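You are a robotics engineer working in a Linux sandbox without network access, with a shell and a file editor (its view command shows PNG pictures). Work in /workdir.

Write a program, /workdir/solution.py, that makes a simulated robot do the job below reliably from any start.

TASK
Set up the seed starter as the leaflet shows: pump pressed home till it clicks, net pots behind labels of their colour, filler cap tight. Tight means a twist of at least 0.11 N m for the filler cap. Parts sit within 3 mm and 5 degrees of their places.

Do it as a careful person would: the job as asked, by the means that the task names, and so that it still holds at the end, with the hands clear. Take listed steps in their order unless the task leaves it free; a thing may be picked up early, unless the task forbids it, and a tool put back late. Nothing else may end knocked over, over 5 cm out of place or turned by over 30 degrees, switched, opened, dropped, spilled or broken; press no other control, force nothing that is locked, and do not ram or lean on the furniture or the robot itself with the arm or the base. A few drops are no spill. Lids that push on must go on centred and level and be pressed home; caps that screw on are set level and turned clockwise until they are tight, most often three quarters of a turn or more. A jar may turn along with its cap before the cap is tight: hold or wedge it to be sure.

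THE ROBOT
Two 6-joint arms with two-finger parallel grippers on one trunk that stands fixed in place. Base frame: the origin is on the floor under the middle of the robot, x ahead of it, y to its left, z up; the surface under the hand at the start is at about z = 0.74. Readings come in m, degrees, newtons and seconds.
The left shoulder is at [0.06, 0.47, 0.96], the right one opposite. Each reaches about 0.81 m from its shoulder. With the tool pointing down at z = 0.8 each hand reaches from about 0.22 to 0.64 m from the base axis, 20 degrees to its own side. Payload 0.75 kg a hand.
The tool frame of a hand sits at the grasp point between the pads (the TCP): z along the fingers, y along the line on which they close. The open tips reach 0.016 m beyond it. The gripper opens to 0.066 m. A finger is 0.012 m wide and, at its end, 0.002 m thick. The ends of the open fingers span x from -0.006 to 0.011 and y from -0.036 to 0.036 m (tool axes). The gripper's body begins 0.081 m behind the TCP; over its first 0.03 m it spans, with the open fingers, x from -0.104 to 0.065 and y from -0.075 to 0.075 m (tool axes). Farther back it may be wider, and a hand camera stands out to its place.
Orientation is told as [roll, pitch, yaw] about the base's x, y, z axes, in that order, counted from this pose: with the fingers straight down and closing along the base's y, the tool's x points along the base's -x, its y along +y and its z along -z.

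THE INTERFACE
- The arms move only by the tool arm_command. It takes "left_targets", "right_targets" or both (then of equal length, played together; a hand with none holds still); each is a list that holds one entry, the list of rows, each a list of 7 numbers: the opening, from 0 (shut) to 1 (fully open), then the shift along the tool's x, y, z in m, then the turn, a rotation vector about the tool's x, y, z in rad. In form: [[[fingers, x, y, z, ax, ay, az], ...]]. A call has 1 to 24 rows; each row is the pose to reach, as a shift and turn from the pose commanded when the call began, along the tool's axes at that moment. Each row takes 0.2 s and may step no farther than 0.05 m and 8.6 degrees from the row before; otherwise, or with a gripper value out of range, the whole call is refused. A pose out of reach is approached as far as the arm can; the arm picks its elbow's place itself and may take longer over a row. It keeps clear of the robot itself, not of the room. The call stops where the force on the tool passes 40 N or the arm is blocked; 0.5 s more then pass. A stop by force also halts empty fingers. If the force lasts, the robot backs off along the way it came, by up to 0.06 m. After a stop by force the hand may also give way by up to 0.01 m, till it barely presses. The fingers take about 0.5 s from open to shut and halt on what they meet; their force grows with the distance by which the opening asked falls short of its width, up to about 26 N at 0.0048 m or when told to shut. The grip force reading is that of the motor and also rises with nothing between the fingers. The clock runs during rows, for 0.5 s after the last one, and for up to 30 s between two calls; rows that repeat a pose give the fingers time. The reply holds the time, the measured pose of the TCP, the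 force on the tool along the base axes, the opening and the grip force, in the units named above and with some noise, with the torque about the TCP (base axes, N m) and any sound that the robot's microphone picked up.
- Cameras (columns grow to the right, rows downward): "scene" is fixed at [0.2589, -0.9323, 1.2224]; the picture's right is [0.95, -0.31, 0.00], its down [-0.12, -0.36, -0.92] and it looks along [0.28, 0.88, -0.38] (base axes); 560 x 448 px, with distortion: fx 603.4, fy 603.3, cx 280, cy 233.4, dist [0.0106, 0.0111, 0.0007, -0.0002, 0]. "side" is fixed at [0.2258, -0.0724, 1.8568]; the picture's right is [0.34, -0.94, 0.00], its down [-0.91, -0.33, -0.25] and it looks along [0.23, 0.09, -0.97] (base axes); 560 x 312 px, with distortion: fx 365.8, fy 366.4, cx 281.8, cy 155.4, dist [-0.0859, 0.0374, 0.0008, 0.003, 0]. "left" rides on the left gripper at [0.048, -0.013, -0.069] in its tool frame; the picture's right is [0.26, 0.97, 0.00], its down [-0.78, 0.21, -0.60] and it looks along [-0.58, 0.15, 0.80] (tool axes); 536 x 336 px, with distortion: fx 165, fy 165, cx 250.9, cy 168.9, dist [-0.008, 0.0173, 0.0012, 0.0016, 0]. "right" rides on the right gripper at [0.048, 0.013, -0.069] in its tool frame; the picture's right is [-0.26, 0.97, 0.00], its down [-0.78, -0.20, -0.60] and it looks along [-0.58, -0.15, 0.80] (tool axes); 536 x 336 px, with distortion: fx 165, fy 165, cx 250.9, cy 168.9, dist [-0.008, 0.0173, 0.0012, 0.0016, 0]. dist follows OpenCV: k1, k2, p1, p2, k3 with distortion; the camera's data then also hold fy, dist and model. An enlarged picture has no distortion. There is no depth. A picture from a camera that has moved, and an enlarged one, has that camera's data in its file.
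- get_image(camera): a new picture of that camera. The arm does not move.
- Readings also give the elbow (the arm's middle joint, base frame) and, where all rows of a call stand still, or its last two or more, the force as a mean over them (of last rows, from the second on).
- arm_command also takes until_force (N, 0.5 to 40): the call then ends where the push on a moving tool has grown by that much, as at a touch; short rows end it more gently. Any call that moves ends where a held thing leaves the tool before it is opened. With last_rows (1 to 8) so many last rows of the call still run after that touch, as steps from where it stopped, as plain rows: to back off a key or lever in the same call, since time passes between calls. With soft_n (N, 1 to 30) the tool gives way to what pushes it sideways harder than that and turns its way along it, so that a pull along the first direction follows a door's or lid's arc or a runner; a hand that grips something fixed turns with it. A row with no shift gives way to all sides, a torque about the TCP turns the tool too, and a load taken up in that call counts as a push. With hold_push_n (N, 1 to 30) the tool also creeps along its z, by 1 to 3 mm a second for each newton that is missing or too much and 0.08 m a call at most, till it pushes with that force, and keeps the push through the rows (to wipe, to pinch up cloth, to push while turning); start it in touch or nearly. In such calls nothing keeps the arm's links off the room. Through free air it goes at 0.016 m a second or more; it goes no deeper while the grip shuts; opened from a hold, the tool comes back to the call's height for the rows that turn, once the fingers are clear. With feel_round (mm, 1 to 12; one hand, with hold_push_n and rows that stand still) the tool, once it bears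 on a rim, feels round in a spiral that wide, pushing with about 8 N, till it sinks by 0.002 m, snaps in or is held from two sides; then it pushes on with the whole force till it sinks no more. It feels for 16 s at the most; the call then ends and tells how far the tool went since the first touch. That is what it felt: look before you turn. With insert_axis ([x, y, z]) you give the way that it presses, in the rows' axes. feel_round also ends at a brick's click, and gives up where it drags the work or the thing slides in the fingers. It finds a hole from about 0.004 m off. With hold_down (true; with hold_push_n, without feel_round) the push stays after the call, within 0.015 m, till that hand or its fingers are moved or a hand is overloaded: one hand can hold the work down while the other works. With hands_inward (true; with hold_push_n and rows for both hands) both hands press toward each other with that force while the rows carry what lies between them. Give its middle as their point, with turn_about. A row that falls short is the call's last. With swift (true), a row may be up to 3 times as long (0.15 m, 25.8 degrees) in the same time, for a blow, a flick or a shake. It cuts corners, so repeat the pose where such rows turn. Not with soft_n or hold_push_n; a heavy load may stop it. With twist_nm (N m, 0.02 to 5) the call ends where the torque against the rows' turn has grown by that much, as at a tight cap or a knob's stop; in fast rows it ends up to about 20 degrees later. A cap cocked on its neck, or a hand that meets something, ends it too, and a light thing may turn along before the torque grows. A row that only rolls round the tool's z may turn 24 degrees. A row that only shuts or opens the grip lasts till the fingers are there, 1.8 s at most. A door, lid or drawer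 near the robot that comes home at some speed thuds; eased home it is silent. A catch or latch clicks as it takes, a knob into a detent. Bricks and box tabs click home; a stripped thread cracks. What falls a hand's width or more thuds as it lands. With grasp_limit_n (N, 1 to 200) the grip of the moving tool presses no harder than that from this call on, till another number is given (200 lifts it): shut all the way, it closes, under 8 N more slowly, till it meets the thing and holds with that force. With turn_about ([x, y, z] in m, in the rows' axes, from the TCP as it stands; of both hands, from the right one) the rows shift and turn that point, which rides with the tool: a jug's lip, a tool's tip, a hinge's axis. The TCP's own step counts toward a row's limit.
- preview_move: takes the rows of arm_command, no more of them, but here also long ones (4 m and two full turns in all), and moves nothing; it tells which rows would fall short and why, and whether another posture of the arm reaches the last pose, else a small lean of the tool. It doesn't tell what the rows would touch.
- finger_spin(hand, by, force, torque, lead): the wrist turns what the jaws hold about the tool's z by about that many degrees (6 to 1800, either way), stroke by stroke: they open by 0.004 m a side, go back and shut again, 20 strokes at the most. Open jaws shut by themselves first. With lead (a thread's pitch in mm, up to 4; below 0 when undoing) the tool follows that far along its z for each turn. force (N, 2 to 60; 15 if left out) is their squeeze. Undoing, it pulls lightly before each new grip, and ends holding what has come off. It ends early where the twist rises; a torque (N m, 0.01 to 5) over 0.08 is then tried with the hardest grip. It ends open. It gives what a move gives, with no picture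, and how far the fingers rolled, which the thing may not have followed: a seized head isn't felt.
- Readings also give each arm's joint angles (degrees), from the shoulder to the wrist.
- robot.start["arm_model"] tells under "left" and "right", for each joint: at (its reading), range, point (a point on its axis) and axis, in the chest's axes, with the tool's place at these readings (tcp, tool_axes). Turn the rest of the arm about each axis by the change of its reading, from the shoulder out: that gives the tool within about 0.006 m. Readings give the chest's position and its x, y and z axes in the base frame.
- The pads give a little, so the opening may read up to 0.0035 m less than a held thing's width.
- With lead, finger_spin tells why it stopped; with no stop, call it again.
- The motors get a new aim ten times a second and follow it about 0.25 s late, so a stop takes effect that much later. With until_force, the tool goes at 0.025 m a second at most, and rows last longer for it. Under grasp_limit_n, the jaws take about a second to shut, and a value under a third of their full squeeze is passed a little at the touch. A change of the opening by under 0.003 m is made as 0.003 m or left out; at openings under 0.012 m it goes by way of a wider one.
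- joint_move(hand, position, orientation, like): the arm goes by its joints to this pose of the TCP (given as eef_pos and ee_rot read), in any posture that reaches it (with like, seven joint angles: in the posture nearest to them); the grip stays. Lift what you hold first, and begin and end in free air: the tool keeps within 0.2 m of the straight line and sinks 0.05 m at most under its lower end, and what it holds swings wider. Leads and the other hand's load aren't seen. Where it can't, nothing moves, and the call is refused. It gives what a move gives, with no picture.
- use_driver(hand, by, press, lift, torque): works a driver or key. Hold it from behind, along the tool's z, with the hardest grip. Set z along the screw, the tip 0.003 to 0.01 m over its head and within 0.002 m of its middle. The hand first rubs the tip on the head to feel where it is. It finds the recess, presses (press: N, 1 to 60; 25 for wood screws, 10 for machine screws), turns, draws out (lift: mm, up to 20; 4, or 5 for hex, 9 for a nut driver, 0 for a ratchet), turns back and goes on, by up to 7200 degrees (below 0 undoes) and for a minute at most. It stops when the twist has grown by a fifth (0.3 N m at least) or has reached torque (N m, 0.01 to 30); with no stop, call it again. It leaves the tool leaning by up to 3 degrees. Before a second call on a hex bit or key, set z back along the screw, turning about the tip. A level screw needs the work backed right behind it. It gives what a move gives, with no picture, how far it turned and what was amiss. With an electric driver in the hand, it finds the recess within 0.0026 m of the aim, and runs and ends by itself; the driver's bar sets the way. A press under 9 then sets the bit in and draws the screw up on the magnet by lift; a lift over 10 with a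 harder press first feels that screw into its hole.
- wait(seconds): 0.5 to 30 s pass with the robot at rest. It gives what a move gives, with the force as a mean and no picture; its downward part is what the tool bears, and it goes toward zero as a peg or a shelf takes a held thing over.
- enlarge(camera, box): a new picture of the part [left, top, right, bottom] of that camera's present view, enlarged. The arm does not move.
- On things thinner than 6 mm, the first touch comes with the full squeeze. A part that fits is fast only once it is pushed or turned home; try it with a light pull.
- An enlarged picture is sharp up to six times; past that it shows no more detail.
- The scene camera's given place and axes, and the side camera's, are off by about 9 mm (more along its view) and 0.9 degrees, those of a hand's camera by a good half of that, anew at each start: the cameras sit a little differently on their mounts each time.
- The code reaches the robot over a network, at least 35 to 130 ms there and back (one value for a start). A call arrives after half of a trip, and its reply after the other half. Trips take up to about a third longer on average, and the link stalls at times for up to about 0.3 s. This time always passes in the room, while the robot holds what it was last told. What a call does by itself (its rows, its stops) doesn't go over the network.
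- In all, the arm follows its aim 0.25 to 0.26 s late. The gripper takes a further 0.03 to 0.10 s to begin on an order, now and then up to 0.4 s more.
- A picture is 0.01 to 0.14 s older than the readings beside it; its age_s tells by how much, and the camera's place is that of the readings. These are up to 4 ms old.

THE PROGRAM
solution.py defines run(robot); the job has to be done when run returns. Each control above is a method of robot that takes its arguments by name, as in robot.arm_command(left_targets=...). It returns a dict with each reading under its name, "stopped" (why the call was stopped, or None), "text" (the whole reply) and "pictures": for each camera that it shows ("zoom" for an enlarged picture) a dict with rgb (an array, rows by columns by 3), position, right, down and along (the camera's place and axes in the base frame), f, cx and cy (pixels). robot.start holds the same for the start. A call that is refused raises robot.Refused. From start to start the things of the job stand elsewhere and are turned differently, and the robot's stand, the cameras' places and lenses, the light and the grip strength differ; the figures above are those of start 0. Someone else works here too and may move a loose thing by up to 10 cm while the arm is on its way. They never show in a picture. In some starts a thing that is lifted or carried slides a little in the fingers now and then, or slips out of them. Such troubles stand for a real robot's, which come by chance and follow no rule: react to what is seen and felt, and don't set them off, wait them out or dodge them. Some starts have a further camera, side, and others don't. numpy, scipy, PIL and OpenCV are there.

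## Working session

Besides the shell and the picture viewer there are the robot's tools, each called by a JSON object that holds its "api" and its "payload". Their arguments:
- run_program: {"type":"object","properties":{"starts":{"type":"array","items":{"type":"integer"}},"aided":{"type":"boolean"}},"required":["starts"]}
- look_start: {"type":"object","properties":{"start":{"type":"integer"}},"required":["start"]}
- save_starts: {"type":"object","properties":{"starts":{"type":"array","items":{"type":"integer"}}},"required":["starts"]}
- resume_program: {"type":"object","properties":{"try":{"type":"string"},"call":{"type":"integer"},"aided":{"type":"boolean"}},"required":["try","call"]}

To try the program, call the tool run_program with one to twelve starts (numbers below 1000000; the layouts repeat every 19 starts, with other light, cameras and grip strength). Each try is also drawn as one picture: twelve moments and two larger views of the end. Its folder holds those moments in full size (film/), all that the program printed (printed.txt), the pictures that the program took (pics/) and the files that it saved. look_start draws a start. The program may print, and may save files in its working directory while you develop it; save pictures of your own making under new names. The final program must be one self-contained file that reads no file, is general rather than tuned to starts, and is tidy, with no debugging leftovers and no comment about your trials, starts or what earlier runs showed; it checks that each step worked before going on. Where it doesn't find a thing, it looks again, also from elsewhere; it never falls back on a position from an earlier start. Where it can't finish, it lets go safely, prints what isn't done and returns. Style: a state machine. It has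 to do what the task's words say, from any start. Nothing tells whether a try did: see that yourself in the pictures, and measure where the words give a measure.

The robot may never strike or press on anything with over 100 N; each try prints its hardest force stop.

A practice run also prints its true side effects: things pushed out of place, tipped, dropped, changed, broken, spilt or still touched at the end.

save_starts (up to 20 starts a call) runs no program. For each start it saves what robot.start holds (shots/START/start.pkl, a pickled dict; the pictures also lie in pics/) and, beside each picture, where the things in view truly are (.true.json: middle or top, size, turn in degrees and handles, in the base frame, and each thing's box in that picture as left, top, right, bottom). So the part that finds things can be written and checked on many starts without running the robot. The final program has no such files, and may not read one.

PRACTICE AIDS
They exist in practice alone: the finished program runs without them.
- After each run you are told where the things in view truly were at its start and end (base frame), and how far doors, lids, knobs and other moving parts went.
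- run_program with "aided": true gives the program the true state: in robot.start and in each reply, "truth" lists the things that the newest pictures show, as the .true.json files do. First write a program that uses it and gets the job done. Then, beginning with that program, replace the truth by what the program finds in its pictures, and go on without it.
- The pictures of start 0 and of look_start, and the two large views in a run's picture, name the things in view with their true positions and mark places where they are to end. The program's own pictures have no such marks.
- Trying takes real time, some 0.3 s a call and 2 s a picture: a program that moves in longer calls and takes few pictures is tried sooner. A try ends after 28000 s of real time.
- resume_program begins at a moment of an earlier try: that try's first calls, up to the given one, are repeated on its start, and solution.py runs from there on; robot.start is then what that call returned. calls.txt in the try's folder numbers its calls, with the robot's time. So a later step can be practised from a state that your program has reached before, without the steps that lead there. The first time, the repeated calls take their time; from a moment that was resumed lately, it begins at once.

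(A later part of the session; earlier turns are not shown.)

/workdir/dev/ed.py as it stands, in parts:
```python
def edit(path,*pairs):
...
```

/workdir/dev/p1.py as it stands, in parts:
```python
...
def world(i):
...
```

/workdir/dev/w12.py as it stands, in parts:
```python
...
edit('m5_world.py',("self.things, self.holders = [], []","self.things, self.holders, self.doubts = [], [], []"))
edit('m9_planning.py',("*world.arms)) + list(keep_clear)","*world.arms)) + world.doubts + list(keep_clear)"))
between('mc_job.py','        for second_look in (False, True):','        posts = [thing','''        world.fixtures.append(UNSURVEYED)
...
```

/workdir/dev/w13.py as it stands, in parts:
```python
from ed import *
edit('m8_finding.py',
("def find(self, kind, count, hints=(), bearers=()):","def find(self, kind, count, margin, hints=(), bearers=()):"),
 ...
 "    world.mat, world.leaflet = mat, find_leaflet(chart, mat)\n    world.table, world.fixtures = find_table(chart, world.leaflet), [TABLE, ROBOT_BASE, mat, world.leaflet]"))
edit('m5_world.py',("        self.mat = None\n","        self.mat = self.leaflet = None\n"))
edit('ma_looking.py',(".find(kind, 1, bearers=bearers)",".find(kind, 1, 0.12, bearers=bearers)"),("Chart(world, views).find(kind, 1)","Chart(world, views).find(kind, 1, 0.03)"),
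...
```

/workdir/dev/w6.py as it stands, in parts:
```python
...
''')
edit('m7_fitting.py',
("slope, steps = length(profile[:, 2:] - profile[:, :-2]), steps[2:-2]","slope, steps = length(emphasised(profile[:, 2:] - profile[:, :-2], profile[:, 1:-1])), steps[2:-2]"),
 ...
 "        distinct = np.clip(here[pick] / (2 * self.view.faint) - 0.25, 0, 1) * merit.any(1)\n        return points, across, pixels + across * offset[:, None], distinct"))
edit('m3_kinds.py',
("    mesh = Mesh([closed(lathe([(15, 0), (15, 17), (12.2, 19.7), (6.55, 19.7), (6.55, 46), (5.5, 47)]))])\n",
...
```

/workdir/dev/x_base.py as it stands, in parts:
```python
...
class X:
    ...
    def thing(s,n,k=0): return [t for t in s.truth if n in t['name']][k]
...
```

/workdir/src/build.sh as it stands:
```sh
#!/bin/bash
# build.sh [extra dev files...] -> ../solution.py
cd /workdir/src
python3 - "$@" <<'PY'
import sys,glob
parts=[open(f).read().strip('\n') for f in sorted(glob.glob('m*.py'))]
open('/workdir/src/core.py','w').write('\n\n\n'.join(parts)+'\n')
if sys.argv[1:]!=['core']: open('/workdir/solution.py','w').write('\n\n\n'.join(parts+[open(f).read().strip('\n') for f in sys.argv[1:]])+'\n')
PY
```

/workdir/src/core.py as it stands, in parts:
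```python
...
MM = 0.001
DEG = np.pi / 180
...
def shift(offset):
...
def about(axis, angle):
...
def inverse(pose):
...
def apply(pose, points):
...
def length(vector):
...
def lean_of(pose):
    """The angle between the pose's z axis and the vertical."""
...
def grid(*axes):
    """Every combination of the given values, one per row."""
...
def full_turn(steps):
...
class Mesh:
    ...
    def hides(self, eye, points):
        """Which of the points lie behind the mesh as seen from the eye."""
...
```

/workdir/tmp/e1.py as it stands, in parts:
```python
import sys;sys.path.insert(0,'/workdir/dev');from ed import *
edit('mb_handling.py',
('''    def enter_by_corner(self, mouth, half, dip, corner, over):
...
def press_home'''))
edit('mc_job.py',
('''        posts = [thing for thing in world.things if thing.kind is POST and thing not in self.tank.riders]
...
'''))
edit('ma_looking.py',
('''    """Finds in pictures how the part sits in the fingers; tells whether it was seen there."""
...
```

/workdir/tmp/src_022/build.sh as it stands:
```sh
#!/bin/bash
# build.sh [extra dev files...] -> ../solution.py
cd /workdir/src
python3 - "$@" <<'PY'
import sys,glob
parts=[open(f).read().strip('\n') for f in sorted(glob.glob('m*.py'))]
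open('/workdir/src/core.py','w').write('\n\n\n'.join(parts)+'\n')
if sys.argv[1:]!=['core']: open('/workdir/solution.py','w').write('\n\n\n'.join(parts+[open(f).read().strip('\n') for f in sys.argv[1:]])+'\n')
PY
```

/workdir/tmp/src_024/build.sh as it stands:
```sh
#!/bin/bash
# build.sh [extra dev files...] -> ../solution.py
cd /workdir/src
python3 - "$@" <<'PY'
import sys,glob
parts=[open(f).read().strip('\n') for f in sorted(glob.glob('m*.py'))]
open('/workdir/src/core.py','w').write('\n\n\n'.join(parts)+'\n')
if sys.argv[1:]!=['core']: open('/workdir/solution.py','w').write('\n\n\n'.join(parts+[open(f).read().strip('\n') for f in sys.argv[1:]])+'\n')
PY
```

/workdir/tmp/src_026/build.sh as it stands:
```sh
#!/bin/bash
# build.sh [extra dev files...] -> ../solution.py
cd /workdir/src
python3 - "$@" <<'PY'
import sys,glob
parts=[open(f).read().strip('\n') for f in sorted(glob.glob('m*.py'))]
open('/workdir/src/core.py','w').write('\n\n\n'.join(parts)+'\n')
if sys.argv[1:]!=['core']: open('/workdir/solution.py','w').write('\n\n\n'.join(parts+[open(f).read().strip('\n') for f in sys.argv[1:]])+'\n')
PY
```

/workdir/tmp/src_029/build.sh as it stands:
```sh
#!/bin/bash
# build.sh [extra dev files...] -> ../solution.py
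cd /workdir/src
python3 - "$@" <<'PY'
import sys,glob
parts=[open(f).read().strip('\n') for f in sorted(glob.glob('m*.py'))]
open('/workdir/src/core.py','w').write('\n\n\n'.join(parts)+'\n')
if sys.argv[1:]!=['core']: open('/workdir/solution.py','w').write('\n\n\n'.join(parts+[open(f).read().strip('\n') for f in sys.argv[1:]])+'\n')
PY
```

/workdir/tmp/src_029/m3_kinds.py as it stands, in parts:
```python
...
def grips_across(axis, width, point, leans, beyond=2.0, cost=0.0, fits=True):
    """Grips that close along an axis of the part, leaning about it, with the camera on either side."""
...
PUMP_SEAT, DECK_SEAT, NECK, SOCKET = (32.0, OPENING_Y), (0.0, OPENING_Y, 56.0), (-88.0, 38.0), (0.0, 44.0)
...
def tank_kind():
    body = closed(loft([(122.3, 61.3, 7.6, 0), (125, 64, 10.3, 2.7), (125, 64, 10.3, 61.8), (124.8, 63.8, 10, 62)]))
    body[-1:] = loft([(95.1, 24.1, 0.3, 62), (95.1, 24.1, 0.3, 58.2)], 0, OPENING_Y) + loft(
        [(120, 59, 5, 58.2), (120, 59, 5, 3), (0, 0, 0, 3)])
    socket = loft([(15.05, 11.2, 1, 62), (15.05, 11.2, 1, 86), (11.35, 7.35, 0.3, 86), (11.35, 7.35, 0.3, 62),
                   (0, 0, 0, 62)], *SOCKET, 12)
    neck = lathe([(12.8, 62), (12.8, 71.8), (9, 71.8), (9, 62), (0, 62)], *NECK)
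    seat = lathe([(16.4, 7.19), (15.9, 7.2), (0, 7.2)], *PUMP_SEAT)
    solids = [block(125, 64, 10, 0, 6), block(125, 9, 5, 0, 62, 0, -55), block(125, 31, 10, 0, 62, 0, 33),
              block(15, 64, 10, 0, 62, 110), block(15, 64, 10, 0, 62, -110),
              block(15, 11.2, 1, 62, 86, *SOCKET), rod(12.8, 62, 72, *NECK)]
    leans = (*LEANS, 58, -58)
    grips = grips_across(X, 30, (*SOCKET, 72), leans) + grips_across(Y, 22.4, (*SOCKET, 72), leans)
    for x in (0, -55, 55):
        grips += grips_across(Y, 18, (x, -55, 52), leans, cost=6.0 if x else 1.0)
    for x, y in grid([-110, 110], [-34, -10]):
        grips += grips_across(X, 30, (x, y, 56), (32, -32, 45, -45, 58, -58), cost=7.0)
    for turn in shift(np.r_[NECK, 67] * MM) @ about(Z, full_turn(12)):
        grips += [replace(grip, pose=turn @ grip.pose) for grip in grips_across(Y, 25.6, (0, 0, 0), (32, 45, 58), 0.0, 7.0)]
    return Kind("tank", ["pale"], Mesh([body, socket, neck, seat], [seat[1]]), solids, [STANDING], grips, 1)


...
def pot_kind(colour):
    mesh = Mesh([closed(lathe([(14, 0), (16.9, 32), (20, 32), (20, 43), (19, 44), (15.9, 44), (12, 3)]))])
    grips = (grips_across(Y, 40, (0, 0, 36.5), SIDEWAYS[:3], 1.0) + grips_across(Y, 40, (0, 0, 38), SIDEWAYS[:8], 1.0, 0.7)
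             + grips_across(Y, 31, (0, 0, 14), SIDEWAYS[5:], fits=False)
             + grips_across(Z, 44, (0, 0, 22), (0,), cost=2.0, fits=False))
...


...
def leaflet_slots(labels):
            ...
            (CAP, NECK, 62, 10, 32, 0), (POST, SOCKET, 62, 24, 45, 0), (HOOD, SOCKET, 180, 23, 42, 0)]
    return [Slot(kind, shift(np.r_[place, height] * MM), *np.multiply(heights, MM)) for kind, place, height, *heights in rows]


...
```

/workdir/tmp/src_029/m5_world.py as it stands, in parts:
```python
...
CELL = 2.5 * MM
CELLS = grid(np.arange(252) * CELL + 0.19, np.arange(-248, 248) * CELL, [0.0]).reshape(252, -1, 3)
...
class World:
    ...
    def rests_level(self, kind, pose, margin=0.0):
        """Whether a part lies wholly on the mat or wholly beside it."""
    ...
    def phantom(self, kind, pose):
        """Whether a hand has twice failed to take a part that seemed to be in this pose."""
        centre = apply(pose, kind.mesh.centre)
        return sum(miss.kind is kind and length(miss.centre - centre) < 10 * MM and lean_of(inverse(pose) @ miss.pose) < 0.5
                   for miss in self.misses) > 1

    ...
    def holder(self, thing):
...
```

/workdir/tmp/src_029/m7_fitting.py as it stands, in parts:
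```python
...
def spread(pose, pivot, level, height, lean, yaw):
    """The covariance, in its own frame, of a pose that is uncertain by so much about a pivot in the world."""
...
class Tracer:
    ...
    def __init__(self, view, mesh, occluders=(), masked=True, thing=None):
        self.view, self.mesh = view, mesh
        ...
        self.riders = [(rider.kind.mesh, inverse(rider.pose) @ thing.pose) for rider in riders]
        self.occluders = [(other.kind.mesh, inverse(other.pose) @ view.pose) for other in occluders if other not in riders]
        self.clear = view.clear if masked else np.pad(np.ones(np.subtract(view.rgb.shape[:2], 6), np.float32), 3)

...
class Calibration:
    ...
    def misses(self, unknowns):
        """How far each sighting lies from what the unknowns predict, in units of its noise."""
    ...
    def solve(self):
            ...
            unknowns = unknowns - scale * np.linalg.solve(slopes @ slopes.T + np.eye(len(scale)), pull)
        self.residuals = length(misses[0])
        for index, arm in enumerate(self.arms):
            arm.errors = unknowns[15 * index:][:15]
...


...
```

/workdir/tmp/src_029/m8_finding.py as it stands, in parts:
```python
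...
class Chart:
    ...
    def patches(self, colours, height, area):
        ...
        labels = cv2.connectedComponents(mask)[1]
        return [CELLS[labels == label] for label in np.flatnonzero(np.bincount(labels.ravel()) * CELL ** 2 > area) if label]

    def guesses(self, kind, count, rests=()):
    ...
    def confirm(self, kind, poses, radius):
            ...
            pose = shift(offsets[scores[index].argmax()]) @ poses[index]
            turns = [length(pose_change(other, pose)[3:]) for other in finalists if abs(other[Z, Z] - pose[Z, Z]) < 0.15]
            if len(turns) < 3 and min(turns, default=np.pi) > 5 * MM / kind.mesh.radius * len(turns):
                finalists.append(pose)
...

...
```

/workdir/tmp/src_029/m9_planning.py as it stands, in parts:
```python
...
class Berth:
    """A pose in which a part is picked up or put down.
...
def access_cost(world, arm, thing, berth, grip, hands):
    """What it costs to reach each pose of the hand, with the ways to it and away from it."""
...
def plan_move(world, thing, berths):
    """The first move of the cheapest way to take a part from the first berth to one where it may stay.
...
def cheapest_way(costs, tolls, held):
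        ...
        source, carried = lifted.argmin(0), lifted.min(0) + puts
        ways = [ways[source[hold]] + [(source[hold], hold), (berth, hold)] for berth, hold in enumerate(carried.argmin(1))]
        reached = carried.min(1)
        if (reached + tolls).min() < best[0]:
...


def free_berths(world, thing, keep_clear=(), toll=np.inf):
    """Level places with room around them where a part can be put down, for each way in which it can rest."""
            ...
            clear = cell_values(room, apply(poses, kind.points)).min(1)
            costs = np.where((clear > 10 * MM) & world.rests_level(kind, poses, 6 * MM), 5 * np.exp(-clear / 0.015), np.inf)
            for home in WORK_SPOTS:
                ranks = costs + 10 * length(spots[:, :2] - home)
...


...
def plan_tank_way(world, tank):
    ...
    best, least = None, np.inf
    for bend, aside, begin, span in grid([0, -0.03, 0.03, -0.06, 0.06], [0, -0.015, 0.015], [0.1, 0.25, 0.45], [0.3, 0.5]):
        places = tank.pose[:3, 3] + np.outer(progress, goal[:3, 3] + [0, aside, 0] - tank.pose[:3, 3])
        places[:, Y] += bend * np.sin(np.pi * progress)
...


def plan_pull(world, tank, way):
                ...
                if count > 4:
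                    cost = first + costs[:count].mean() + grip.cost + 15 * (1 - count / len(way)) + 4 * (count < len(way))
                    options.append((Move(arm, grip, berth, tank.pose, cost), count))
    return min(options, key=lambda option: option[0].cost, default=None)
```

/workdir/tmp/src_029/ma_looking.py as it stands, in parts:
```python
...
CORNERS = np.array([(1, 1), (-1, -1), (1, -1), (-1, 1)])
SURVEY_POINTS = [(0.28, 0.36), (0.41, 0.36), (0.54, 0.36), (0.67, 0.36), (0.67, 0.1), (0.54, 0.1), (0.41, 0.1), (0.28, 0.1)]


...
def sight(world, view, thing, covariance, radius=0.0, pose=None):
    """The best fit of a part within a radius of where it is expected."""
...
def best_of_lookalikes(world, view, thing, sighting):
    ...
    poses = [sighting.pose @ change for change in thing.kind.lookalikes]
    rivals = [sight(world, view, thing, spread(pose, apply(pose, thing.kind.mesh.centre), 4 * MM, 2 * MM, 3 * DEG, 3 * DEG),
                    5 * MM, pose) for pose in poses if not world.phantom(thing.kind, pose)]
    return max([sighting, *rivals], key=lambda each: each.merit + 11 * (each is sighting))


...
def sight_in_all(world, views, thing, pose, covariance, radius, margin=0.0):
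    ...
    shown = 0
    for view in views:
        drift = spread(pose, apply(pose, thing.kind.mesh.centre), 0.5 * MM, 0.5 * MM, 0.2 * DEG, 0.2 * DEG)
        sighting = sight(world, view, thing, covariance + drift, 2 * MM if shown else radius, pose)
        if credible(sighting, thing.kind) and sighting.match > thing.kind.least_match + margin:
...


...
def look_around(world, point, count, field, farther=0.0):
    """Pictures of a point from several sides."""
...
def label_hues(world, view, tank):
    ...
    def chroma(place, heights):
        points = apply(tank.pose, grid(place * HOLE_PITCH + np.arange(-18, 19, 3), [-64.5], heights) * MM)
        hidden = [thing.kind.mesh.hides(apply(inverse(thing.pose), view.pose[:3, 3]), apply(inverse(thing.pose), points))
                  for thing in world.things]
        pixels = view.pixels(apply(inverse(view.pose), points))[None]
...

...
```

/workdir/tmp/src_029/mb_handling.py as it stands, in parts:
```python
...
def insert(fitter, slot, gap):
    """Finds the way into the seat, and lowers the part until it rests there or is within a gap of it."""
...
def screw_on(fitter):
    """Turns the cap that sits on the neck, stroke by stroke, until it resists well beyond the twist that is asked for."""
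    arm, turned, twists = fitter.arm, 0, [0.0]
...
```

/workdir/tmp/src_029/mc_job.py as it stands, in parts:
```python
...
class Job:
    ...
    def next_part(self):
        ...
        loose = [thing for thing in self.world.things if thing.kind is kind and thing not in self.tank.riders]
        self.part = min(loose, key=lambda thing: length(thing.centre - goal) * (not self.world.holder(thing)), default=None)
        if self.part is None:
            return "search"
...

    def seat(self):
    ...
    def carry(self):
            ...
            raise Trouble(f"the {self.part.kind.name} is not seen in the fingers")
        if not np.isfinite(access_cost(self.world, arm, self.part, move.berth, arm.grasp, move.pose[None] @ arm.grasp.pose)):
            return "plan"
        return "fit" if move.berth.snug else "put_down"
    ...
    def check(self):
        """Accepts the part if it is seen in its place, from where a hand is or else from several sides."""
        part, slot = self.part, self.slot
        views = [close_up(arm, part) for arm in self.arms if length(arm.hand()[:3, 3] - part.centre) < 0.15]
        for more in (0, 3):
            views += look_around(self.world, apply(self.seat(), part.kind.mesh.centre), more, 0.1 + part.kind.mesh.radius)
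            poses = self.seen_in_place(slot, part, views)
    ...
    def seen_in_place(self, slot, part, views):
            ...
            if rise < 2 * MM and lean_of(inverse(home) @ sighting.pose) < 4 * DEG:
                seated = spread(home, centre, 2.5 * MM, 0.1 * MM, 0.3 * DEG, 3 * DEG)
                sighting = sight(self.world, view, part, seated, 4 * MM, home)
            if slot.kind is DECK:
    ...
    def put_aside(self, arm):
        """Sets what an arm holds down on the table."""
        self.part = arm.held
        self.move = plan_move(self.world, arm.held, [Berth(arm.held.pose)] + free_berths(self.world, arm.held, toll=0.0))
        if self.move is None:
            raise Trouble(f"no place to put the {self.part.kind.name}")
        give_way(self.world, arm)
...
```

```bash
cd /workdir; cat src/m6_views.py
```

```text
# ------------------------------------------------------------------------------ pictures

GAZE = np.arctan(0.56)
HUE_GAIN = 3.0
# Each colour's log(red / green) and log(blue / green) under white light, and how far they scatter.
COLOURS = {"mat": (-0.19, -0.21, 0.04), "wood": (0.17, -0.31, 0.04), "pale": (0.0, -0.01, 0.085),
           "brown": (0.17, -0.13, 0.04), "blue": (-0.48, 0.56, 0.17), "green": (-0.69, -0.76, 0.2),
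           "purple": (0.44, 0.79, 0.2), "orange": (0.55, -0.95, 0.22)}


class View:
    """An enlarged picture from a hand camera, with the arm's state when it was taken."""

    def __init__(self, arm, picture):
        self.arm, self.joints, self.width = arm, arm.joints, arm.width
        self.load = [(arm.held.kind.mesh, inverse(arm.mount()) @ arm.hold)] if arm.held else []
        self.rgb, self.focal = picture["rgb"], picture["f"]
        self.centre = np.array([picture["cx"], picture["cy"]]) - 0.5
        self.fields = {}

    @property
    def pose(self):
        return self.arm.camera(self.joints)

    def pixels(self, seen):
        """Where points of the camera's frame fall in the picture."""
        return seen[..., :2] / np.maximum(seen[..., 2:], 5 * MM) * self.focal + self.centre

    def homography(self, height):
        """The map from the cells over the table, at a height, to the picture."""
        camera = inverse(self.pose)
        plane = np.c_[camera[:3, Y] * CELL, camera[:3, X] * CELL, apply(camera, CELLS[0, 0] + height * UP)]
        return np.array([[self.focal, 0, self.centre[0]], [0, self.focal, self.centre[1]], [0, 0, 1]]) @ plane

    def paint(self, mask, mesh, seen, value):
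        """Fills in the silhouette of a mesh whose pose in the camera's frame is given."""
        quads = apply(seen, mesh.quads[mesh.facing(inverse(seen)[:3, 3])])
        for quad in np.clip(self.pixels(quads[quads[..., Z].max(1) > 5 * MM]), -9000, 9000):
            cv2.fillConvexPoly(mask, np.round(quad).astype(np.int32), value)
        return mask

    def blurred(self, blur):
        return cv2.GaussianBlur(self.rgb.astype(np.float32), (0, 0), blur)

    @cached_property
    def image(self):
        return self.blurred(0.8)

    @cached_property
    def clear(self):
        """1 where the picture is not covered by the fingers, else 0."""
        mask = np.zeros(self.rgb.shape[:2], np.uint8)
        mask[3:-3, 3:-3] = 1
        self.paint(mask, finger_mesh(self.width, 1.3), inverse(self.arm.mount()), 0)
        return cv2.erode(mask, np.ones((3, 3))).astype(np.float32)

    def chroma(self):
        level = np.log(self.blurred(1.3) + 4)
        return level[..., ::2] - level[..., 1:2]

    @cached_property
    def colours(self):
        """The index of each pixel's colour."""
        red, blue = np.moveaxis(self.chroma() - np.float32(self.arm.colour_cast), -1, 0)
        return np.argmin([((red - r) ** 2 + (blue - b) ** 2) / (2 * scatter ** 2) + np.float32(2 * np.log(scatter))
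                          for r, b, scatter in COLOURS.values()], 0).astype(np.uint8)

    def shows(self, names):
        return np.float32([name in names for name in COLOURS])[self.colours]

    def structure(self, blur):
        """The products xx, yy and xy of the picture's slopes."""
        image = self.blurred(blur)
        across, down = (emphasised(cv2.Sobel(image, cv2.CV_32F, *way) / 8, image) for way in ((1, 0), (0, 1)))
        return [np.einsum("ijk,ijk->ij", a, b) for a, b in ((across, across), (down, down), (across, down))]

    @cached_property
    def faint(self):
        """The slope of an edge that just stands out from the picture's grain."""
        xx, yy, _ = self.structure(0.8)
        return float(np.sqrt(8 * np.percentile((xx + yy)[::3, ::3], 35) + 1))

    def orientation(self, blur):
        """The way of the edges at each pixel, as a vector of twice their angle that is shorter for faint ones."""
        blur = 0.8 * 1.5 ** max(0, round(np.log(blur / 0.8) / np.log(1.5)))
        if blur not in self.fields:
            xx, yy, xy = self.structure(blur)
            self.fields = {blur: np.dstack([xx - yy, 2 * xy]) / (xx + yy + (0.8 * self.faint / blur) ** 2)[..., None]}
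        return self.fields[blur]


def emphasised(change, colour):
    """A change of colour with its change of hue made larger, as shadows and shading leave the hue alone."""
    way = unit(colour + 8)
    return HUE_GAIN * change + (1 - HUE_GAIN) * np.einsum("...k,...k->...", change, way)[..., None] * way


def sample(image, pixels):
    """The image's values at an array of pixels with two leading axes."""
    return cv2.remap(image, pixels.astype(np.float32), None, cv2.INTER_LINEAR)


def colour_cast(views):
    """The shift of chroma that best brings the two commonest colours, mat and wood, to their own."""
    chroma = np.vstack([view.chroma()[::4, ::4][view.clear[::4, ::4] > 0] for view in views])
    counts = cv2.GaussianBlur(np.histogram2d(*chroma.T, 200, [(-1, 1)] * 2)[0], (0, 0), 2)
    casts = grid(*[np.arange(-40, 41)] * 2)
    mat, wood = (counts[tuple((casts + np.round(np.multiply(COLOURS[name][:2], 100)).astype(int) + 100).T)]
                 for name in ("mat", "wood"))
    return (casts[np.argmax(mat * wood)] + 0.5) / 100


def snap(arm, point, field):
    """A picture around a point, high enough to show a field of that size there."""
    if arm.restless:
        arm.pause()
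    size, focal, centre = arm.lens
    seen = apply(inverse(arm.camera()), point)
    depth = max(seen[Z], 0.02)
    half = size / 2 * np.clip(field * focal / depth / size[1], 1 / 6, 0.75)
    middle = np.clip(seen[:2] / depth * focal + centre, half, size - half)
    box = np.round(np.r_[middle - half, middle + half]).astype(int).tolist()
    return View(arm, arm.robot.enlarge(camera=arm.side, box=box)["pictures"]["zoom"])


def viewpoints(arm, point, distances):
    """Joint angles from which the camera has a point clear of the fingers, and the ways from it to the camera."""
    distance, bearing, slant, roll = grid(distances, full_turn(16), np.array([8, 20, 32, 44, 56]) * DEG,
                                          full_turn(16)).T
    frames = shift(point) @ about(Z, bearing) @ about(Y, slant) @ about(Z, roll) @ shift(np.outer(distance, UP))
    joints = arm.solve(frames @ about(X, np.pi - GAZE) @ inverse(arm.mount()))
    usable = strain(joints) < 3
    return joints[usable], frames[usable, :3, Z]


def visit(world, arm, joints, cost, margin=25 * MM):
    """Moves to the cheapest of the given postures that has room and a way to it; tells whether there was one."""
    batches = np.array_split(joints[np.argsort(cost)], len(joints) // 24 + 1) if len(joints) else []
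    for goal in islice((goal for batch in batches for goal in batch[world.room(arm, batch) > margin][:3]), 30):
        if world.route(arm, goal) is not None:
            world.travel(arm, goal)
            return True
    return False


def journey(arm, joints):
    """A cost for the length of the way to each posture."""
    return length((joints - arm.joints) * [1.5, 1.5, 1, 0.6, 0.6, 0.4])
```

```bash
cd /workdir/dev; cat > /tmp/e2.py <<'E'
import sys; sys.path.insert(0,'/workdir/dev')
from ed import *
edit('m3_kinds.py',
('''    for turn in shift(np.r_[NECK, 67] * MM) @ about(Z, full_turn(12)):
        grips += [replace(grip, pose=turn @ grip.pose) for grip in grips_across(Y, 25.6, (0, 0, 0), (32, 45, 58), 0.0, 7.0)]
''','''    grips += [replace(grip, pose=turn @ grip.pose) for turn in shift(np.r_[NECK, 67] * MM) @ about(Z, full_turn(12))
              for grip in grips_across(Y, 25.6, (0, 0, 0), (32, 45, 58), 0.0, 7.0)]
'''),
('''SIDEWAYS[:3], 1.0) + grips_across(Y, 40, (0, 0, 38)''','''SIDEWAYS[:3], 1.0)
             + grips_across(Y, 40, (0, 0, 38)'''),
('''*np.multiply(heights, MM)) for kind''','''*np.multiply(heights, MM))
            for kind'''))
edit('m5_world.py',
(''' < 10 * MM and lean_of(inverse(pose) @ miss.pose) < 0.5
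                   for miss in''',''' < 10 * MM
                   and lean_of(inverse(pose) @ miss.pose) < 0.5 for miss in'''))
edit('m7_fitting.py',
('''@ view.pose) for other in occluders if''','''@ view.pose)
                          for other in occluders if'''),
('''        self.residuals = length(misses[0])
''',''))
edit('m8_finding.py',
('''        return [CELLS[labels == label] for label in np.flatnonzero(np.bincount(labels.ravel()) * CELL ** 2 > area) if label]
''','''        areas = np.bincount(labels.ravel()) * CELL ** 2
        return [CELLS[labels == label] for label in np.flatnonzero(areas > area) if label]
'''),
('''[3:]) for other in finalists if abs''','''[3:])
                     for other in finalists if abs'''))
edit('m9_planning.py',
('''(berth, hold)] for berth, hold in enumerate''','''(berth, hold)]
                for berth, hold in enumerate'''),
('''            costs = np.where((clear > 10 * MM) & world.rests_level(kind, poses, 6 * MM), 5 * np.exp(-clear / 0.015), np.inf)
''','''            usable = (clear > 10 * MM) & world.rests_level(kind, poses, 6 * MM)
            costs = np.where(usable, 5 * np.exp(-clear / 0.015), np.inf)
'''),
('''    for bend, aside, begin, span in grid([0, -0.03, 0.03, -0.06, 0.06], [0, -0.015, 0.015], [0.1, 0.25, 0.45], [0.3, 0.5]):
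''','''    variants = grid([0, -0.03, 0.03, -0.06, 0.06], [0, -0.015, 0.015], [0.1, 0.25, 0.45], [0.3, 0.5])
    for bend, aside, begin, span in variants:
'''),
('''                    cost = first + costs[:count].mean() + grip.cost + 15 * (1 - count / len(way)) + 4 * (count < len(way))
''','''                    shortfall = 15 * (1 - count / len(way)) + 4 * (count < len(way))
                    cost = first + costs[:count].mean() + grip.cost + shortfall
'''))
edit('ma_looking.py',
('''(0.67, 0.36), (0.67, 0.1),''','''(0.67, 0.36),
                 (0.67, 0.1),'''),
('''    rivals = [sight(world, view, thing, spread(pose, apply(pose, thing.kind.mesh.centre), 4 * MM, 2 * MM, 3 * DEG, 3 * DEG),
                    5 * MM, pose) for pose in poses if not world.phantom(thing.kind, pose)]
''','''    near = partial(spread, level=4 * MM, height=2 * MM, lean=3 * DEG, yaw=3 * DEG)
    rivals = [sight(world, view, thing, near(pose, apply(pose, thing.kind.mesh.centre)), 5 * MM, pose)
              for pose in poses if not world.phantom(thing.kind, pose)]
'''),
('''        hidden = [thing.kind.mesh.hides(apply(inverse(thing.pose), view.pose[:3, 3]), apply(inverse(thing.pose), points))
''','''        hidden = [thing.kind.mesh.hides((inverse(thing.pose) @ view.pose)[:3, 3], apply(inverse(thing.pose), points))
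'''))
edit('mb_handling.py',
('''"""Turns the cap that sits on the neck, stroke by stroke, until it resists well beyond the twist that is asked for."""''',
 '''"""Turns the cap on the neck, stroke by stroke, until it resists well beyond the twist that is asked for."""'''))
edit('mc_job.py',
('''        self.part = min(loose, key=lambda thing: length(thing.centre - goal) * (not self.world.holder(thing)), default=None)
''','''        self.part = min(loose, key=lambda thing: 0 if self.world.holder(thing) else length(thing.centre - goal),
                        default=None)
'''),
('''        if not np.isfinite(access_cost(self.world, arm, self.part, move.berth, arm.grasp, move.pose[None] @ arm.grasp.pose)):
''','''        hands = move.pose[None] @ arm.grasp.pose
        if not np.isfinite(access_cost(self.world, arm, self.part, move.berth, arm.grasp, hands)):
'''),
('''        part, slot = self.part, self.slot
        views = [close_up''','''        part, slot, point = self.part, self.slot, apply(self.seat(), self.part.kind.mesh.centre)
        views = [close_up'''),
('''look_around(self.world, apply(self.seat(), part.kind.mesh.centre), more,''','''look_around(self.world, point, more,'''),
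('''        for view in views:
            sighting = sight(self.world, view, part, spread(home, centre, 2.5 * MM, 3 * MM, 3 * DEG, 3 * DEG), 5 * MM, home)
''','''        loose = spread(home, centre, 2.5 * MM, 3 * MM, 3 * DEG, 3 * DEG)
        seated = spread(home, centre, 2.5 * MM, 0.1 * MM, 0.3 * DEG, 3 * DEG)
        for view in views:
            sighting = sight(self.world, view, part, loose, 5 * MM, home)
'''),
('''                seated = spread(home, centre, 2.5 * MM, 0.1 * MM, 0.3 * DEG, 3 * DEG)
                sighting = sight(self.world, view, part, seated''','''                sighting = sight(self.world, view, part, seated'''),
('''        self.part = arm.held
        self.move = plan_move(self.world, arm.held, [Berth(arm.held.pose)] + free_berths(self.world, arm.held, toll=0.0))
''','''        self.part = arm.held
        berths = [Berth(self.part.pose)] + free_berths(self.world, self.part, toll=0.0)
        self.move = plan_move(self.world, self.part, berths)
'''))
E
python3 /tmp/e2.py && ./go.sh '' '' && awk 'length>120{print FILENAME":"FNR}' ../src/m*.py; rm -f ../tmp/hit_*; (./L smoke.py a 029_start197 > ../tmp/sa.txt 2>&1 &) ; ./L smoke.py b 029_start196 > ../tmp/sb.txt 2>&1; while pgrep -f smoke.py >/dev/null; do sleep 3; done; cat ../tmp/sa.txt ../tmp/sb.txt; ./L w19.py 2>&1 | cut -c1-100| tail -4
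```

```text
{"resume": "", "stop": [], "only": []}
197 957 next_part lamp hood was recover now finish
029_start197 163 states 124s
196 903 next_part lamp hood was recover now finish
029_start196 168 states 123s
       [-0.03,  1.  ,  0.  ,  0.24],
       [ 0.01, -0.  ,  1.  ,  0.77],
       [ 0.  ,  0.  ,  0.  ,  1.  ]])), None]
clear_hands -> done 0 [None, None]
```

```bash
cd /workdir; src/build.sh; python3 -c "import solution" && grep -nE "open\(|/workdir|truth|pickle|import os" solution.py; rm -rf tmp/src_030; cp -r src tmp/src_030; cp solution.py tmp/solution_030.py; md5sum solution.py
```

```text
53bde5bd90b604a5e5b4ecc0ab76c0fa  solution.py
```

{"api": "run_program", "payload": {"starts": [205,206,208,212,218,221,222,226]}}

```text
start 205: the program ran to its end; ended at 1275 s after 888 calls; force stops 0; side effects: none; picture: runs/030_start205/film.png
truly, at the start (base frame, m): seed starter tank middle [0.577, 0.06, 0.791], turned -90.0 degrees; grow deck middle [0.396, 0.137, 0.756], turned 168.0 degrees; green net pot middle [0.491, 0.296, 0.77], turned 84.0 degrees; peat cone middle [0.563, 0.24, 0.772], turned -67.0 degrees; sprouting dome middle [0.307, 0.042, 0.759], turned -22.0 degrees; purple net pot middle [0.51, 0.39, 0.77], turned -90.0 degrees; peat cone middle [0.672, 0.34, 0.772], turned -97.0 degrees; sprouting dome middle [0.306, -0.076, 0.759], turned 34.0 degrees; orange net pot middle [0.51, 0.24, 0.77], turned -90.0 degrees; peat cone middle [0.683, 0.284, 0.772], turned -85.0 degrees; sprouting dome middle [0.385, -0.32, 0.764], turned 7.0 degrees; lamp post middle [0.525, -0.12, 0.819], turned -90.0 degrees; lamp hood middle [0.549, -0.321, 0.761], turned -3.0 degrees; water pump middle [0.435, 0.235, 0.771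], turned -90.0 degrees; filler cap middle [0.435, 0.325, 0.756], turned -90.0 degrees; green potting mat middle [0.545, 0.06, 0.751], turned -90.0 degrees
truly, at the end (base frame, m): seed starter tank middle [0.294, 0.002, 0.783], turned -91.0 degrees; grow deck middle [0.272, 0.002, 0.804], turned 89.0 degrees; green net pot middle [0.273, 0.066, 0.803], turned 113.0 degrees; peat cone middle [0.272, 0.065, 0.808], turned 86.0 degrees; sprouting dome middle [0.271, 0.001, 0.832], turned 153.0 degrees; purple net pot middle [0.272, 0.002, 0.803], turned -75.0 degrees; peat cone middle [0.271, -0.062, 0.808], turned -126.0 degrees; sprouting dome middle [0.272, 0.066, 0.832], turned -171.0 degrees; orange net pot middle [0.271, -0.062, 0.803], turned 176.0 degrees; peat cone middle [0.271, 0.001, 0.808], turned -172.0 degrees; sprouting dome middle [0.271, -0.063, 0.832], turned -81.0 degrees; lamp post middle [0.335, 0.001, 0.873], turned -91.0 degrees; lamp hood middle [0.292, 0.002, 0.929], turned -91.0 degrees; water pump middle [0.271, -0.03, 0.771], turned 75.0 degrees; filler cap middle [0.333, 0.089, 0.81], turned 59.0 degrees
pick: the fingers met something on their way to a grip
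The seed starter is set up.

start 206: the program ran to its end; ended at 1254 s after 868 calls; force stops 0; side effects: none; picture: runs/030_start206/film.png
truly, at the start (base frame, m): seed starter tank middle [0.602, 0.067, 0.791], turned 85.0 degrees; grow deck middle [0.394, 0.036, 0.756], turned 7.0 degrees; green net pot middle [0.51, 0.315, 0.77], turned -90.0 degrees; peat cone middle [0.672, 0.271, 0.772], turned -152.0 degrees; sprouting dome middle [0.461, -0.095, 0.767], turned 73.0 degrees; purple net pot middle [0.51, 0.39, 0.77], turned -90.0 degrees; peat cone middle [0.571, 0.49, 0.752], turned 11.0 degrees; sprouting dome middle [0.376, -0.269, 0.763], turned -128.0 degrees; orange net pot middle [0.51, 0.24, 0.77], turned -90.0 degrees; peat cone middle [0.451, 0.463, 0.764], turned -43.0 degrees; sprouting dome middle [0.301, -0.074, 0.759], turned 18.0 degrees; lamp post middle [0.525, -0.12, 0.819], turned -90.0 degrees; lamp hood middle [0.647, -0.303, 0.759], turned 144.0 degrees; water pump middle [0.435, 0.235, 0.771], turned -90.0 degrees; filler cap middle [0.435, 0.325, 0.756], turned -90.0 degrees; green potting mat middle [0.545, 0.06, 0.751], turned -90.0 degrees
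truly, at the end (base frame, m): seed starter tank middle [0.321, 0.003, 0.783], turned 91.0 degrees; grow deck middle [0.342, 0.004, 0.804], turned -89.0 degrees; green net pot middle [0.344, -0.06, 0.803], turned 173.0 degrees; peat cone middle [0.343, -0.06, 0.808], turned -178.0 degrees; sprouting dome middle [0.342, 0.004, 0.832], turned -149.0 degrees; purple net pot middle [0.342, 0.003, 0.803], turned 154.0 degrees; peat cone middle [0.341, 0.067, 0.808], turned -83.0 degrees; sprouting dome middle [0.34, 0.067, 0.832], turned 160.0 degrees; orange net pot middle [0.34, 0.067, 0.803], turned 112.0 degrees; peat cone middle [0.343, 0.004, 0.808], turned -175.0 degrees; sprouting dome middle [0.345, -0.06, 0.832], turned 50.0 degrees; lamp post middle [0.279, 0.003, 0.873], turned -89.0 degrees; lamp hood middle [0.323, 0.003, 0.929], turned 91.0 degrees; water pump middle [0.342, 0.035, 0.771], turned -93.0 degrees; filler cap middle [0.284, -0.086, 0.81], turned -93.0 degrees
check: the peat cone does not sit well
The seed starter is set up.

start 208: the program ran to its end; ended at 1268 s after 871 calls; force stops 0; side effects: none; picture: runs/030_start208/film.png
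truly, at the start (base frame, m): seed starter tank middle [0.577, -0.04, 0.791], turned -90.0 degrees; grow deck middle [0.447, -0.012, 0.756], turned -90.0 degrees; green net pot middle [0.527, 0.203, 0.77], turned -72.0 degrees; peat cone middle [0.67, 0.172, 0.772], turned -46.0 degrees; sprouting dome middle [0.437, -0.17, 0.767], turned 8.0 degrees; purple net pot middle [0.51, 0.29, 0.77], turned -90.0 degrees; peat cone middle [0.635, 0.271, 0.772], turned -119.0 degrees; sprouting dome middle [0.433, -0.356, 0.767], turned -160.0 degrees; orange net pot middle [0.51, 0.14, 0.77], turned -90.0 degrees; peat cone middle [0.536, 0.362, 0.764], turned 128.0 degrees; sprouting dome middle [0.322, -0.045, 0.759], turned 147.0 degrees; lamp post middle [0.525, -0.22, 0.819], turned -90.0 degrees; lamp hood middle [0.63, -0.447, 0.758], turned -134.0 degrees; water pump middle [0.435, 0.135, 0.771], turned -90.0 degrees; filler cap middle [0.417, 0.225, 0.756], turned 162.0 degrees; green potting mat middle [0.545, -0.04, 0.751], turned -90.0 degrees
truly, at the end (base frame, m): seed starter tank middle [0.292, 0.004, 0.783], turned -89.0 degrees; grow deck middle [0.27, 0.004, 0.804], turned 91.0 degrees; green net pot middle [0.269, 0.067, 0.803], turned -99.0 degrees; peat cone middle [0.271, 0.005, 0.808], turned -157.0 degrees; sprouting dome middle [0.271, -0.061, 0.832], turned -165.0 degrees; purple net pot middle [0.27, 0.003, 0.803], turned -105.0 degrees; peat cone middle [0.27, -0.061, 0.808], turned -174.0 degrees; sprouting dome middle [0.269, 0.003, 0.832], turned -48.0 degrees; orange net pot middle [0.271, -0.06, 0.803], turned -135.0 degrees; peat cone middle [0.27, 0.067, 0.808], turned 139.0 degrees; sprouting dome middle [0.269, 0.066, 0.832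], turned 170.0 degrees; lamp post middle [0.334, 0.004, 0.873], turned -89.0 degrees; lamp hood middle [0.29, 0.004, 0.929], turned -89.0 degrees; water pump middle [0.271, -0.028, 0.771], turned -40.0 degrees; filler cap middle [0.329, 0.092, 0.81], turned -23.0 degrees
pick: the pump is not where it was
The seed starter is set up.

start 212: the program ran to its end; ended at 1381 s after 950 calls; force stops 0; side effects: none; picture: runs/030_start212/film.png
truly, at the start (base frame, m): seed starter tank middle [0.609, -0.052, 0.791], turned -84.0 degrees; grow deck middle [0.35, 0.007, 0.754], turned -151.0 degrees; green net pot middle [0.51, 0.215, 0.77], turned -90.0 degrees; peat cone middle [0.647, 0.139, 0.772], turned -17.0 degrees; sprouting dome middle [0.294, -0.137, 0.759], turned 100.0 degrees; purple net pot middle [0.51, 0.29, 0.77], turned -90.0 degrees; peat cone middle [0.44, 0.378, 0.752], turned 0.0 degrees; sprouting dome middle [0.438, -0.176, 0.767], turned -138.0 degrees; orange net pot middle [0.51, 0.14, 0.77], turned -90.0 degrees; peat cone middle [0.65, 0.217, 0.772], turned -36.0 degrees; sprouting dome middle [0.412, -0.393, 0.767], turned -96.0 degrees; lamp post middle [0.525, -0.22, 0.819], turned -90.0 degrees; lamp hood middle [0.631, -0.406, 0.759], turned -100.0 degrees; water pump middle [0.418, 0.141, 0.763], turned -5.0 degrees; filler cap middle [0.435, 0.225, 0.756], turned -90.0 degrees; green potting mat middle [0.545, -0.04, 0.751], turned -90.0 degrees
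truly, at the end (base frame, m): seed starter tank middle [0.303, -0.002, 0.783], turned -91.0 degrees; grow deck middle [0.28, -0.002, 0.804], turned 89.0 degrees; green net pot middle [0.281, 0.061, 0.803], turned -16.0 degrees; peat cone middle [0.28, -0.002, 0.808], turned -124.0 degrees; sprouting dome middle [0.28, -0.002, 0.832], turned 62.0 degrees; purple net pot middle [0.28, -0.002, 0.803], turned 116.0 degrees; peat cone middle [0.28, 0.06, 0.808], turned 109.0 degrees; sprouting dome middle [0.282, 0.062, 0.832], turned 51.0 degrees; orange net pot middle [0.28, -0.067, 0.803], turned -131.0 degrees; peat cone middle [0.279, -0.067, 0.808], turned -118.0 degrees; sprouting dome middle [0.28, -0.067, 0.832], turned 10.0 degrees; lamp post middle [0.344, -0.003, 0.873], turned -91.0 degrees; lamp hood middle [0.3, -0.002, 0.929], turned -91.0 degrees; water pump middle [0.28, -0.034, 0.771], turned -105.0 degrees; filler cap middle [0.342, 0.085, 0.81], turned 151.0 degrees
pick: the deck is not where it was
The seed starter is set up.

start 218: the program ran to its end; ended at 1340 s after 922 calls; force stops 0; side effects: none; picture: runs/030_start218/film.png
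truly, at the start (base frame, m): seed starter tank middle [0.577, -0.04, 0.791], turned -90.0 degrees; grow deck middle [0.423, -0.012, 0.756], turned -94.0 degrees; green net pot middle [0.51, 0.215, 0.77], turned -90.0 degrees; peat cone middle [0.642, 0.128, 0.772], turned 7.0 degrees; sprouting dome middle [0.278, -0.273, 0.759], turned -117.0 degrees; purple net pot middle [0.51, 0.29, 0.77], turned -90.0 degrees; peat cone middle [0.651, 0.213, 0.772], turned -103.0 degrees; sprouting dome middle [0.451, -0.186, 0.767], turned 144.0 degrees; orange net pot middle [0.497, 0.16, 0.77], turned -81.0 degrees; peat cone middle [0.578, 0.342, 0.772], turned -60.0 degrees; sprouting dome middle [0.291, -0.356, 0.759], turned 12.0 degrees; lamp post middle [0.525, -0.22, 0.819], turned -90.0 degrees; lamp hood middle [0.587, -0.365, 0.759], turned 38.0 degrees; water pump middle [0.433, 0.148, 0.763], turned -49.0 degrees; filler cap middle [0.425, 0.234, 0.756], turned -17.0 degrees; green potting mat middle [0.545, -0.04, 0.751], turned -90.0 degrees
truly, at the end (base frame, m): seed starter tank middle [0.307, -0.003, 0.783], turned -91.0 degrees; grow deck middle [0.285, -0.003, 0.804], turned 89.0 degrees; green net pot middle [0.286, 0.061, 0.803], turned 15.0 degrees; peat cone middle [0.285, 0.062, 0.808], turned -102.0 degrees; sprouting dome middle [0.285, 0.061, 0.832], turned 139.0 degrees; purple net pot middle [0.284, -0.003, 0.803], turned 131.0 degrees; peat cone middle [0.284, -0.003, 0.808], turned 146.0 degrees; sprouting dome middle [0.284, -0.004, 0.832], turned 130.0 degrees; orange net pot middle [0.282, -0.067, 0.803], turned -77.0 degrees; peat cone middle [0.283, -0.068, 0.808], turned -48.0 degrees; sprouting dome middle [0.282, -0.067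, 0.832], turned 118.0 degrees; lamp post middle [0.348, -0.004, 0.873], turned -91.0 degrees; lamp hood middle [0.305, -0.004, 0.929], turned -91.0 degrees; water pump middle [0.284, -0.035, 0.771], turned 94.0 degrees; filler cap middle [0.346, 0.084, 0.81], turned 179.0 degrees
pick: the dome is not where it was
The seed starter is set up.

start 221: the program ran to its end; ended at 3245 s after 2053 calls; force stops 0; side effects: none; picture: runs/030_start221/film.png
truly, at the start (base frame, m): seed starter tank middle [0.577, -0.04, 0.791], turned -90.0 degrees; grow deck middle [0.336, 0.046, 0.753], turned 167.0 degrees; green net pot middle [0.51, 0.215, 0.77], turned -90.0 degrees; peat cone middle [0.568, 0.159, 0.772], turned -14.0 degrees; sprouting dome middle [0.31, -0.202, 0.759], turned -53.0 degrees; purple net pot middle [0.51, 0.29, 0.77], turned -90.0 degrees; peat cone middle [0.623, 0.223, 0.772], turned 54.0 degrees; sprouting dome middle [0.354, -0.301, 0.759], turned 39.0 degrees; orange net pot middle [0.51, 0.14, 0.77], turned -90.0 degrees; peat cone middle [0.63, 0.315, 0.772], turned 140.0 degrees; sprouting dome middle [0.463, -0.232, 0.767], turned -120.0 degrees; lamp post middle [0.525, -0.22, 0.819], turned -90.0 degrees; lamp hood middle [0.685, -0.338, 0.759], turned -6.0 degrees; water pump middle [0.418, 0.141, 0.763], turned 6.0 degrees; filler cap middle [0.435, 0.225, 0.756], turned -90.0 degrees; green potting mat middle [0.545, -0.04, 0.751], turned -90.0 degrees
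truly, at the end (base frame, m): seed starter tank middle [0.308, -0.014, 0.783], turned -91.0 degrees; grow deck middle [0.286, -0.014, 0.804], turned 89.0 degrees; green net pot middle [0.226, 0.005, 0.757], turned -28.0 degrees; peat cone middle [0.364, 0.24, 0.752], turned -11.0 degrees; sprouting dome middle [0.528, -0.118, 0.772], turned 77.0 degrees; purple net pot middle [0.285, -0.008, 0.825], turned -167.0 degrees; peat cone middle [0.291, 0.072, 0.759], turned -110.0 degrees; sprouting dome middle [0.354, -0.301, 0.759], turned 39.0 degrees; orange net pot middle [0.285, -0.079, 0.803], turned -145.0 degrees; peat cone middle [0.283, -0.071, 0.835], turned 175.0 degrees; sprouting dome middle [0.463, -0.232, 0.767], turned -120.0 degrees; lamp post middle [0.525, -0.22, 0.819], turned -90.0 degrees; lamp hood middle [0.684, -0.338, 0.759], turned -6.0 degrees; water pump middle [0.285, -0.045, 0.771], turned 7.0 degrees; filler cap middle [0.435, 0.225, 0.756], turned -90.0 degrees
check: the dome is not seen in its place
inspect: no longer in place: peat cone, peat cone, peat cone, purple net pot, green net pot
check: the green net pot is not seen in its place
check: the green net pot is not seen in its place
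plan: no way to move the green net pot
plan: no way to move the green net pot
plan: no way to move the green net pot
plan: no way to move the green net pot
plan: no way to move the green net pot
plan: no way to move the green net pot
plan: no way to move the green net pot
Not fitted: green net pot, purple net pot, peat cone, peat cone, peat cone, dome, dome, dome, filler cap, lamp post, lamp hood

start 222: the program ran to its end; ended at 1551 s after 1033 calls; force stops 0; side effects: none; picture: runs/030_start222/film.png
truly, at the start (base frame, m): seed starter tank middle [0.629, -0.063, 0.791], turned -93.0 degrees; grow deck middle [0.413, -0.022, 0.756], turned 171.0 degrees; green net pot middle [0.51, 0.215, 0.77], turned -90.0 degrees; peat cone middle [0.512, 0.057, 0.772], turned -126.0 degrees; sprouting dome middle [0.341, -0.248, 0.759], turned -97.0 degrees; purple net pot middle [0.51, 0.29, 0.77], turned -90.0 degrees; peat cone middle [0.677, 0.285, 0.772], turned -119.0 degrees; sprouting dome middle [0.468, -0.289, 0.767], turned 157.0 degrees; orange net pot middle [0.51, 0.14, 0.77], turned -90.0 degrees; peat cone middle [0.604, 0.318, 0.772], turned 68.0 degrees; sprouting dome middle [0.261, -0.306, 0.759], turned -126.0 degrees; lamp post middle [0.525, -0.22, 0.819], turned -90.0 degrees; lamp hood middle [0.621, -0.336, 0.759], turned -88.0 degrees; water pump middle [0.422, 0.137, 0.763], turned 79.0 degrees; filler cap middle [0.435, 0.225, 0.756], turned -90.0 degrees; green potting mat middle [0.545, -0.04, 0.751], turned -90.0 degrees
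truly, at the end (base frame, m): seed starter tank middle [0.295, 0.001, 0.783], turned -90.0 degrees; grow deck middle [0.273, 0.0, 0.804], turned 90.0 degrees; green net pot middle [0.272, 0.064, 0.803], turned 26.0 degrees; peat cone middle [0.272, 0.063, 0.808], turned 18.0 degrees; sprouting dome middle [0.272, 0.064, 0.832], turned 155.0 degrees; purple net pot middle [0.273, 0.001, 0.803], turned -112.0 degrees; peat cone middle [0.273, -0.063, 0.808], turned 146.0 degrees; sprouting dome middle [0.273, -0.064, 0.832], turned 161.0 degrees; orange net pot middle [0.273, -0.064, 0.803], turned -136.0 degrees; peat cone middle [0.273, 0.001, 0.808], turned -18.0 degrees; sprouting dome middle [0.273, 0.0, 0.832], turned 132.0 degrees; lamp post middle [0.336, 0.001, 0.873], turned -90.0 degrees; lamp hood middle [0.293, 0.0, 0.929], turned -90.0 degrees; water pump middle [0.273, -0.032, 0.771], turned 93.0 degrees; filler cap middle [0.332, 0.089, 0.81], turned 117.0 degrees
pick: the lamp hood is not where it was
pick: the fingers shut to 28 mm instead of 24
The seed starter is set up.

start 226: the program ran to its end; ended at 1830 s after 1207 calls; force stops 0; side effects: none; picture: runs/030_start226/film.png
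truly, at the start (base frame, m): seed starter tank middle [0.622, -0.047, 0.791], turned 79.0 degrees; grow deck middle [0.379, -0.077, 0.755], turned -4.0 degrees; green net pot middle [0.51, 0.215, 0.77], turned -90.0 degrees; peat cone middle [0.642, 0.121, 0.772], turned -9.0 degrees; sprouting dome middle [0.437, -0.307, 0.767], turned -172.0 degrees; purple net pot middle [0.51, 0.29, 0.77], turned -90.0 degrees; peat cone middle [0.532, 0.387, 0.752], turned -3.0 degrees; sprouting dome middle [0.291, -0.22, 0.759], turned -41.0 degrees; orange net pot middle [0.51, 0.14, 0.77], turned -90.0 degrees; peat cone middle [0.613, 0.256, 0.772], turned -89.0 degrees; sprouting dome middle [0.311, -0.382, 0.759], turned -17.0 degrees; lamp post middle [0.525, -0.22, 0.819], turned -90.0 degrees; lamp hood middle [0.646, -0.412, 0.759], turned -151.0 degrees; water pump middle [0.425, 0.139, 0.763], turned -57.0 degrees; filler cap middle [0.435, 0.225, 0.756], turned -90.0 degrees; green potting mat middle [0.545, -0.04, 0.751], turned -90.0 degrees
truly, at the end (base frame, m): seed starter tank middle [0.307, -0.013, 0.783], turned 89.0 degrees; grow deck middle [0.329, -0.013, 0.804], turned 89.0 degrees; green net pot middle [0.327, -0.076, 0.803], turned -62.0 degrees; peat cone middle [0.326, -0.076, 0.808], turned -17.0 degrees; sprouting dome middle [0.329, -0.012, 0.832], turned -143.0 degrees; purple net pot middle [0.329, -0.012, 0.803], turned 40.0 degrees; peat cone middle [0.33, 0.051, 0.808], turned 102.0 degrees; sprouting dome middle [0.327, -0.076, 0.832], turned 100.0 degrees; orange net pot middle [0.331, 0.05, 0.803], turned -169.0 degrees; peat cone middle [0.33, -0.012, 0.808], turned -85.0 degrees; sprouting dome middle [0.33, 0.05, 0.832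], turned -118.0 degrees; lamp post middle [0.265, -0.012, 0.873], turned -91.0 degrees; lamp hood middle [0.309, -0.013, 0.929], turned 89.0 degrees; water pump middle [0.329, 0.019, 0.771], turned 60.0 degrees; filler cap middle [0.267, -0.1, 0.81], turned -42.0 degrees
check: the peat cone does not sit well
plan: no way to move the peat cone
check: the peat cone does not sit well
check: the peat cone does not sit well
plan: no way to move the peat cone
The seed starter is set up.
```

```bash
cd /workdir; ls runs/030_start221 | head; ls runs/030_start221/pics | wc -l; head -5 runs/030_start221/calls.txt | cut -c1-250; ls runs/030_start221/pics | sed -n '1,6p'; ls runs/030_start221/film
```

```text
calls.txt
film
film.png
pics
printed.txt
solution.py
1120
1 0.8 s joint_move
2 3.6 s arm_command
3 4.8 s wait
4 4.9 s enlarge
5 5.9 s joint_move
000_left.json
000_left.png
000_right.json
000_right.png
000_scene.json
000_scene.png
00_0s.png
01_70s.png
02_160s.png
03_273s.png
04_528s.png
05_811s.png
06_1116s.png
07_1536s.png
08_2101s.png
09_2457s.png
10_2875s.png
11_3245s.png
```

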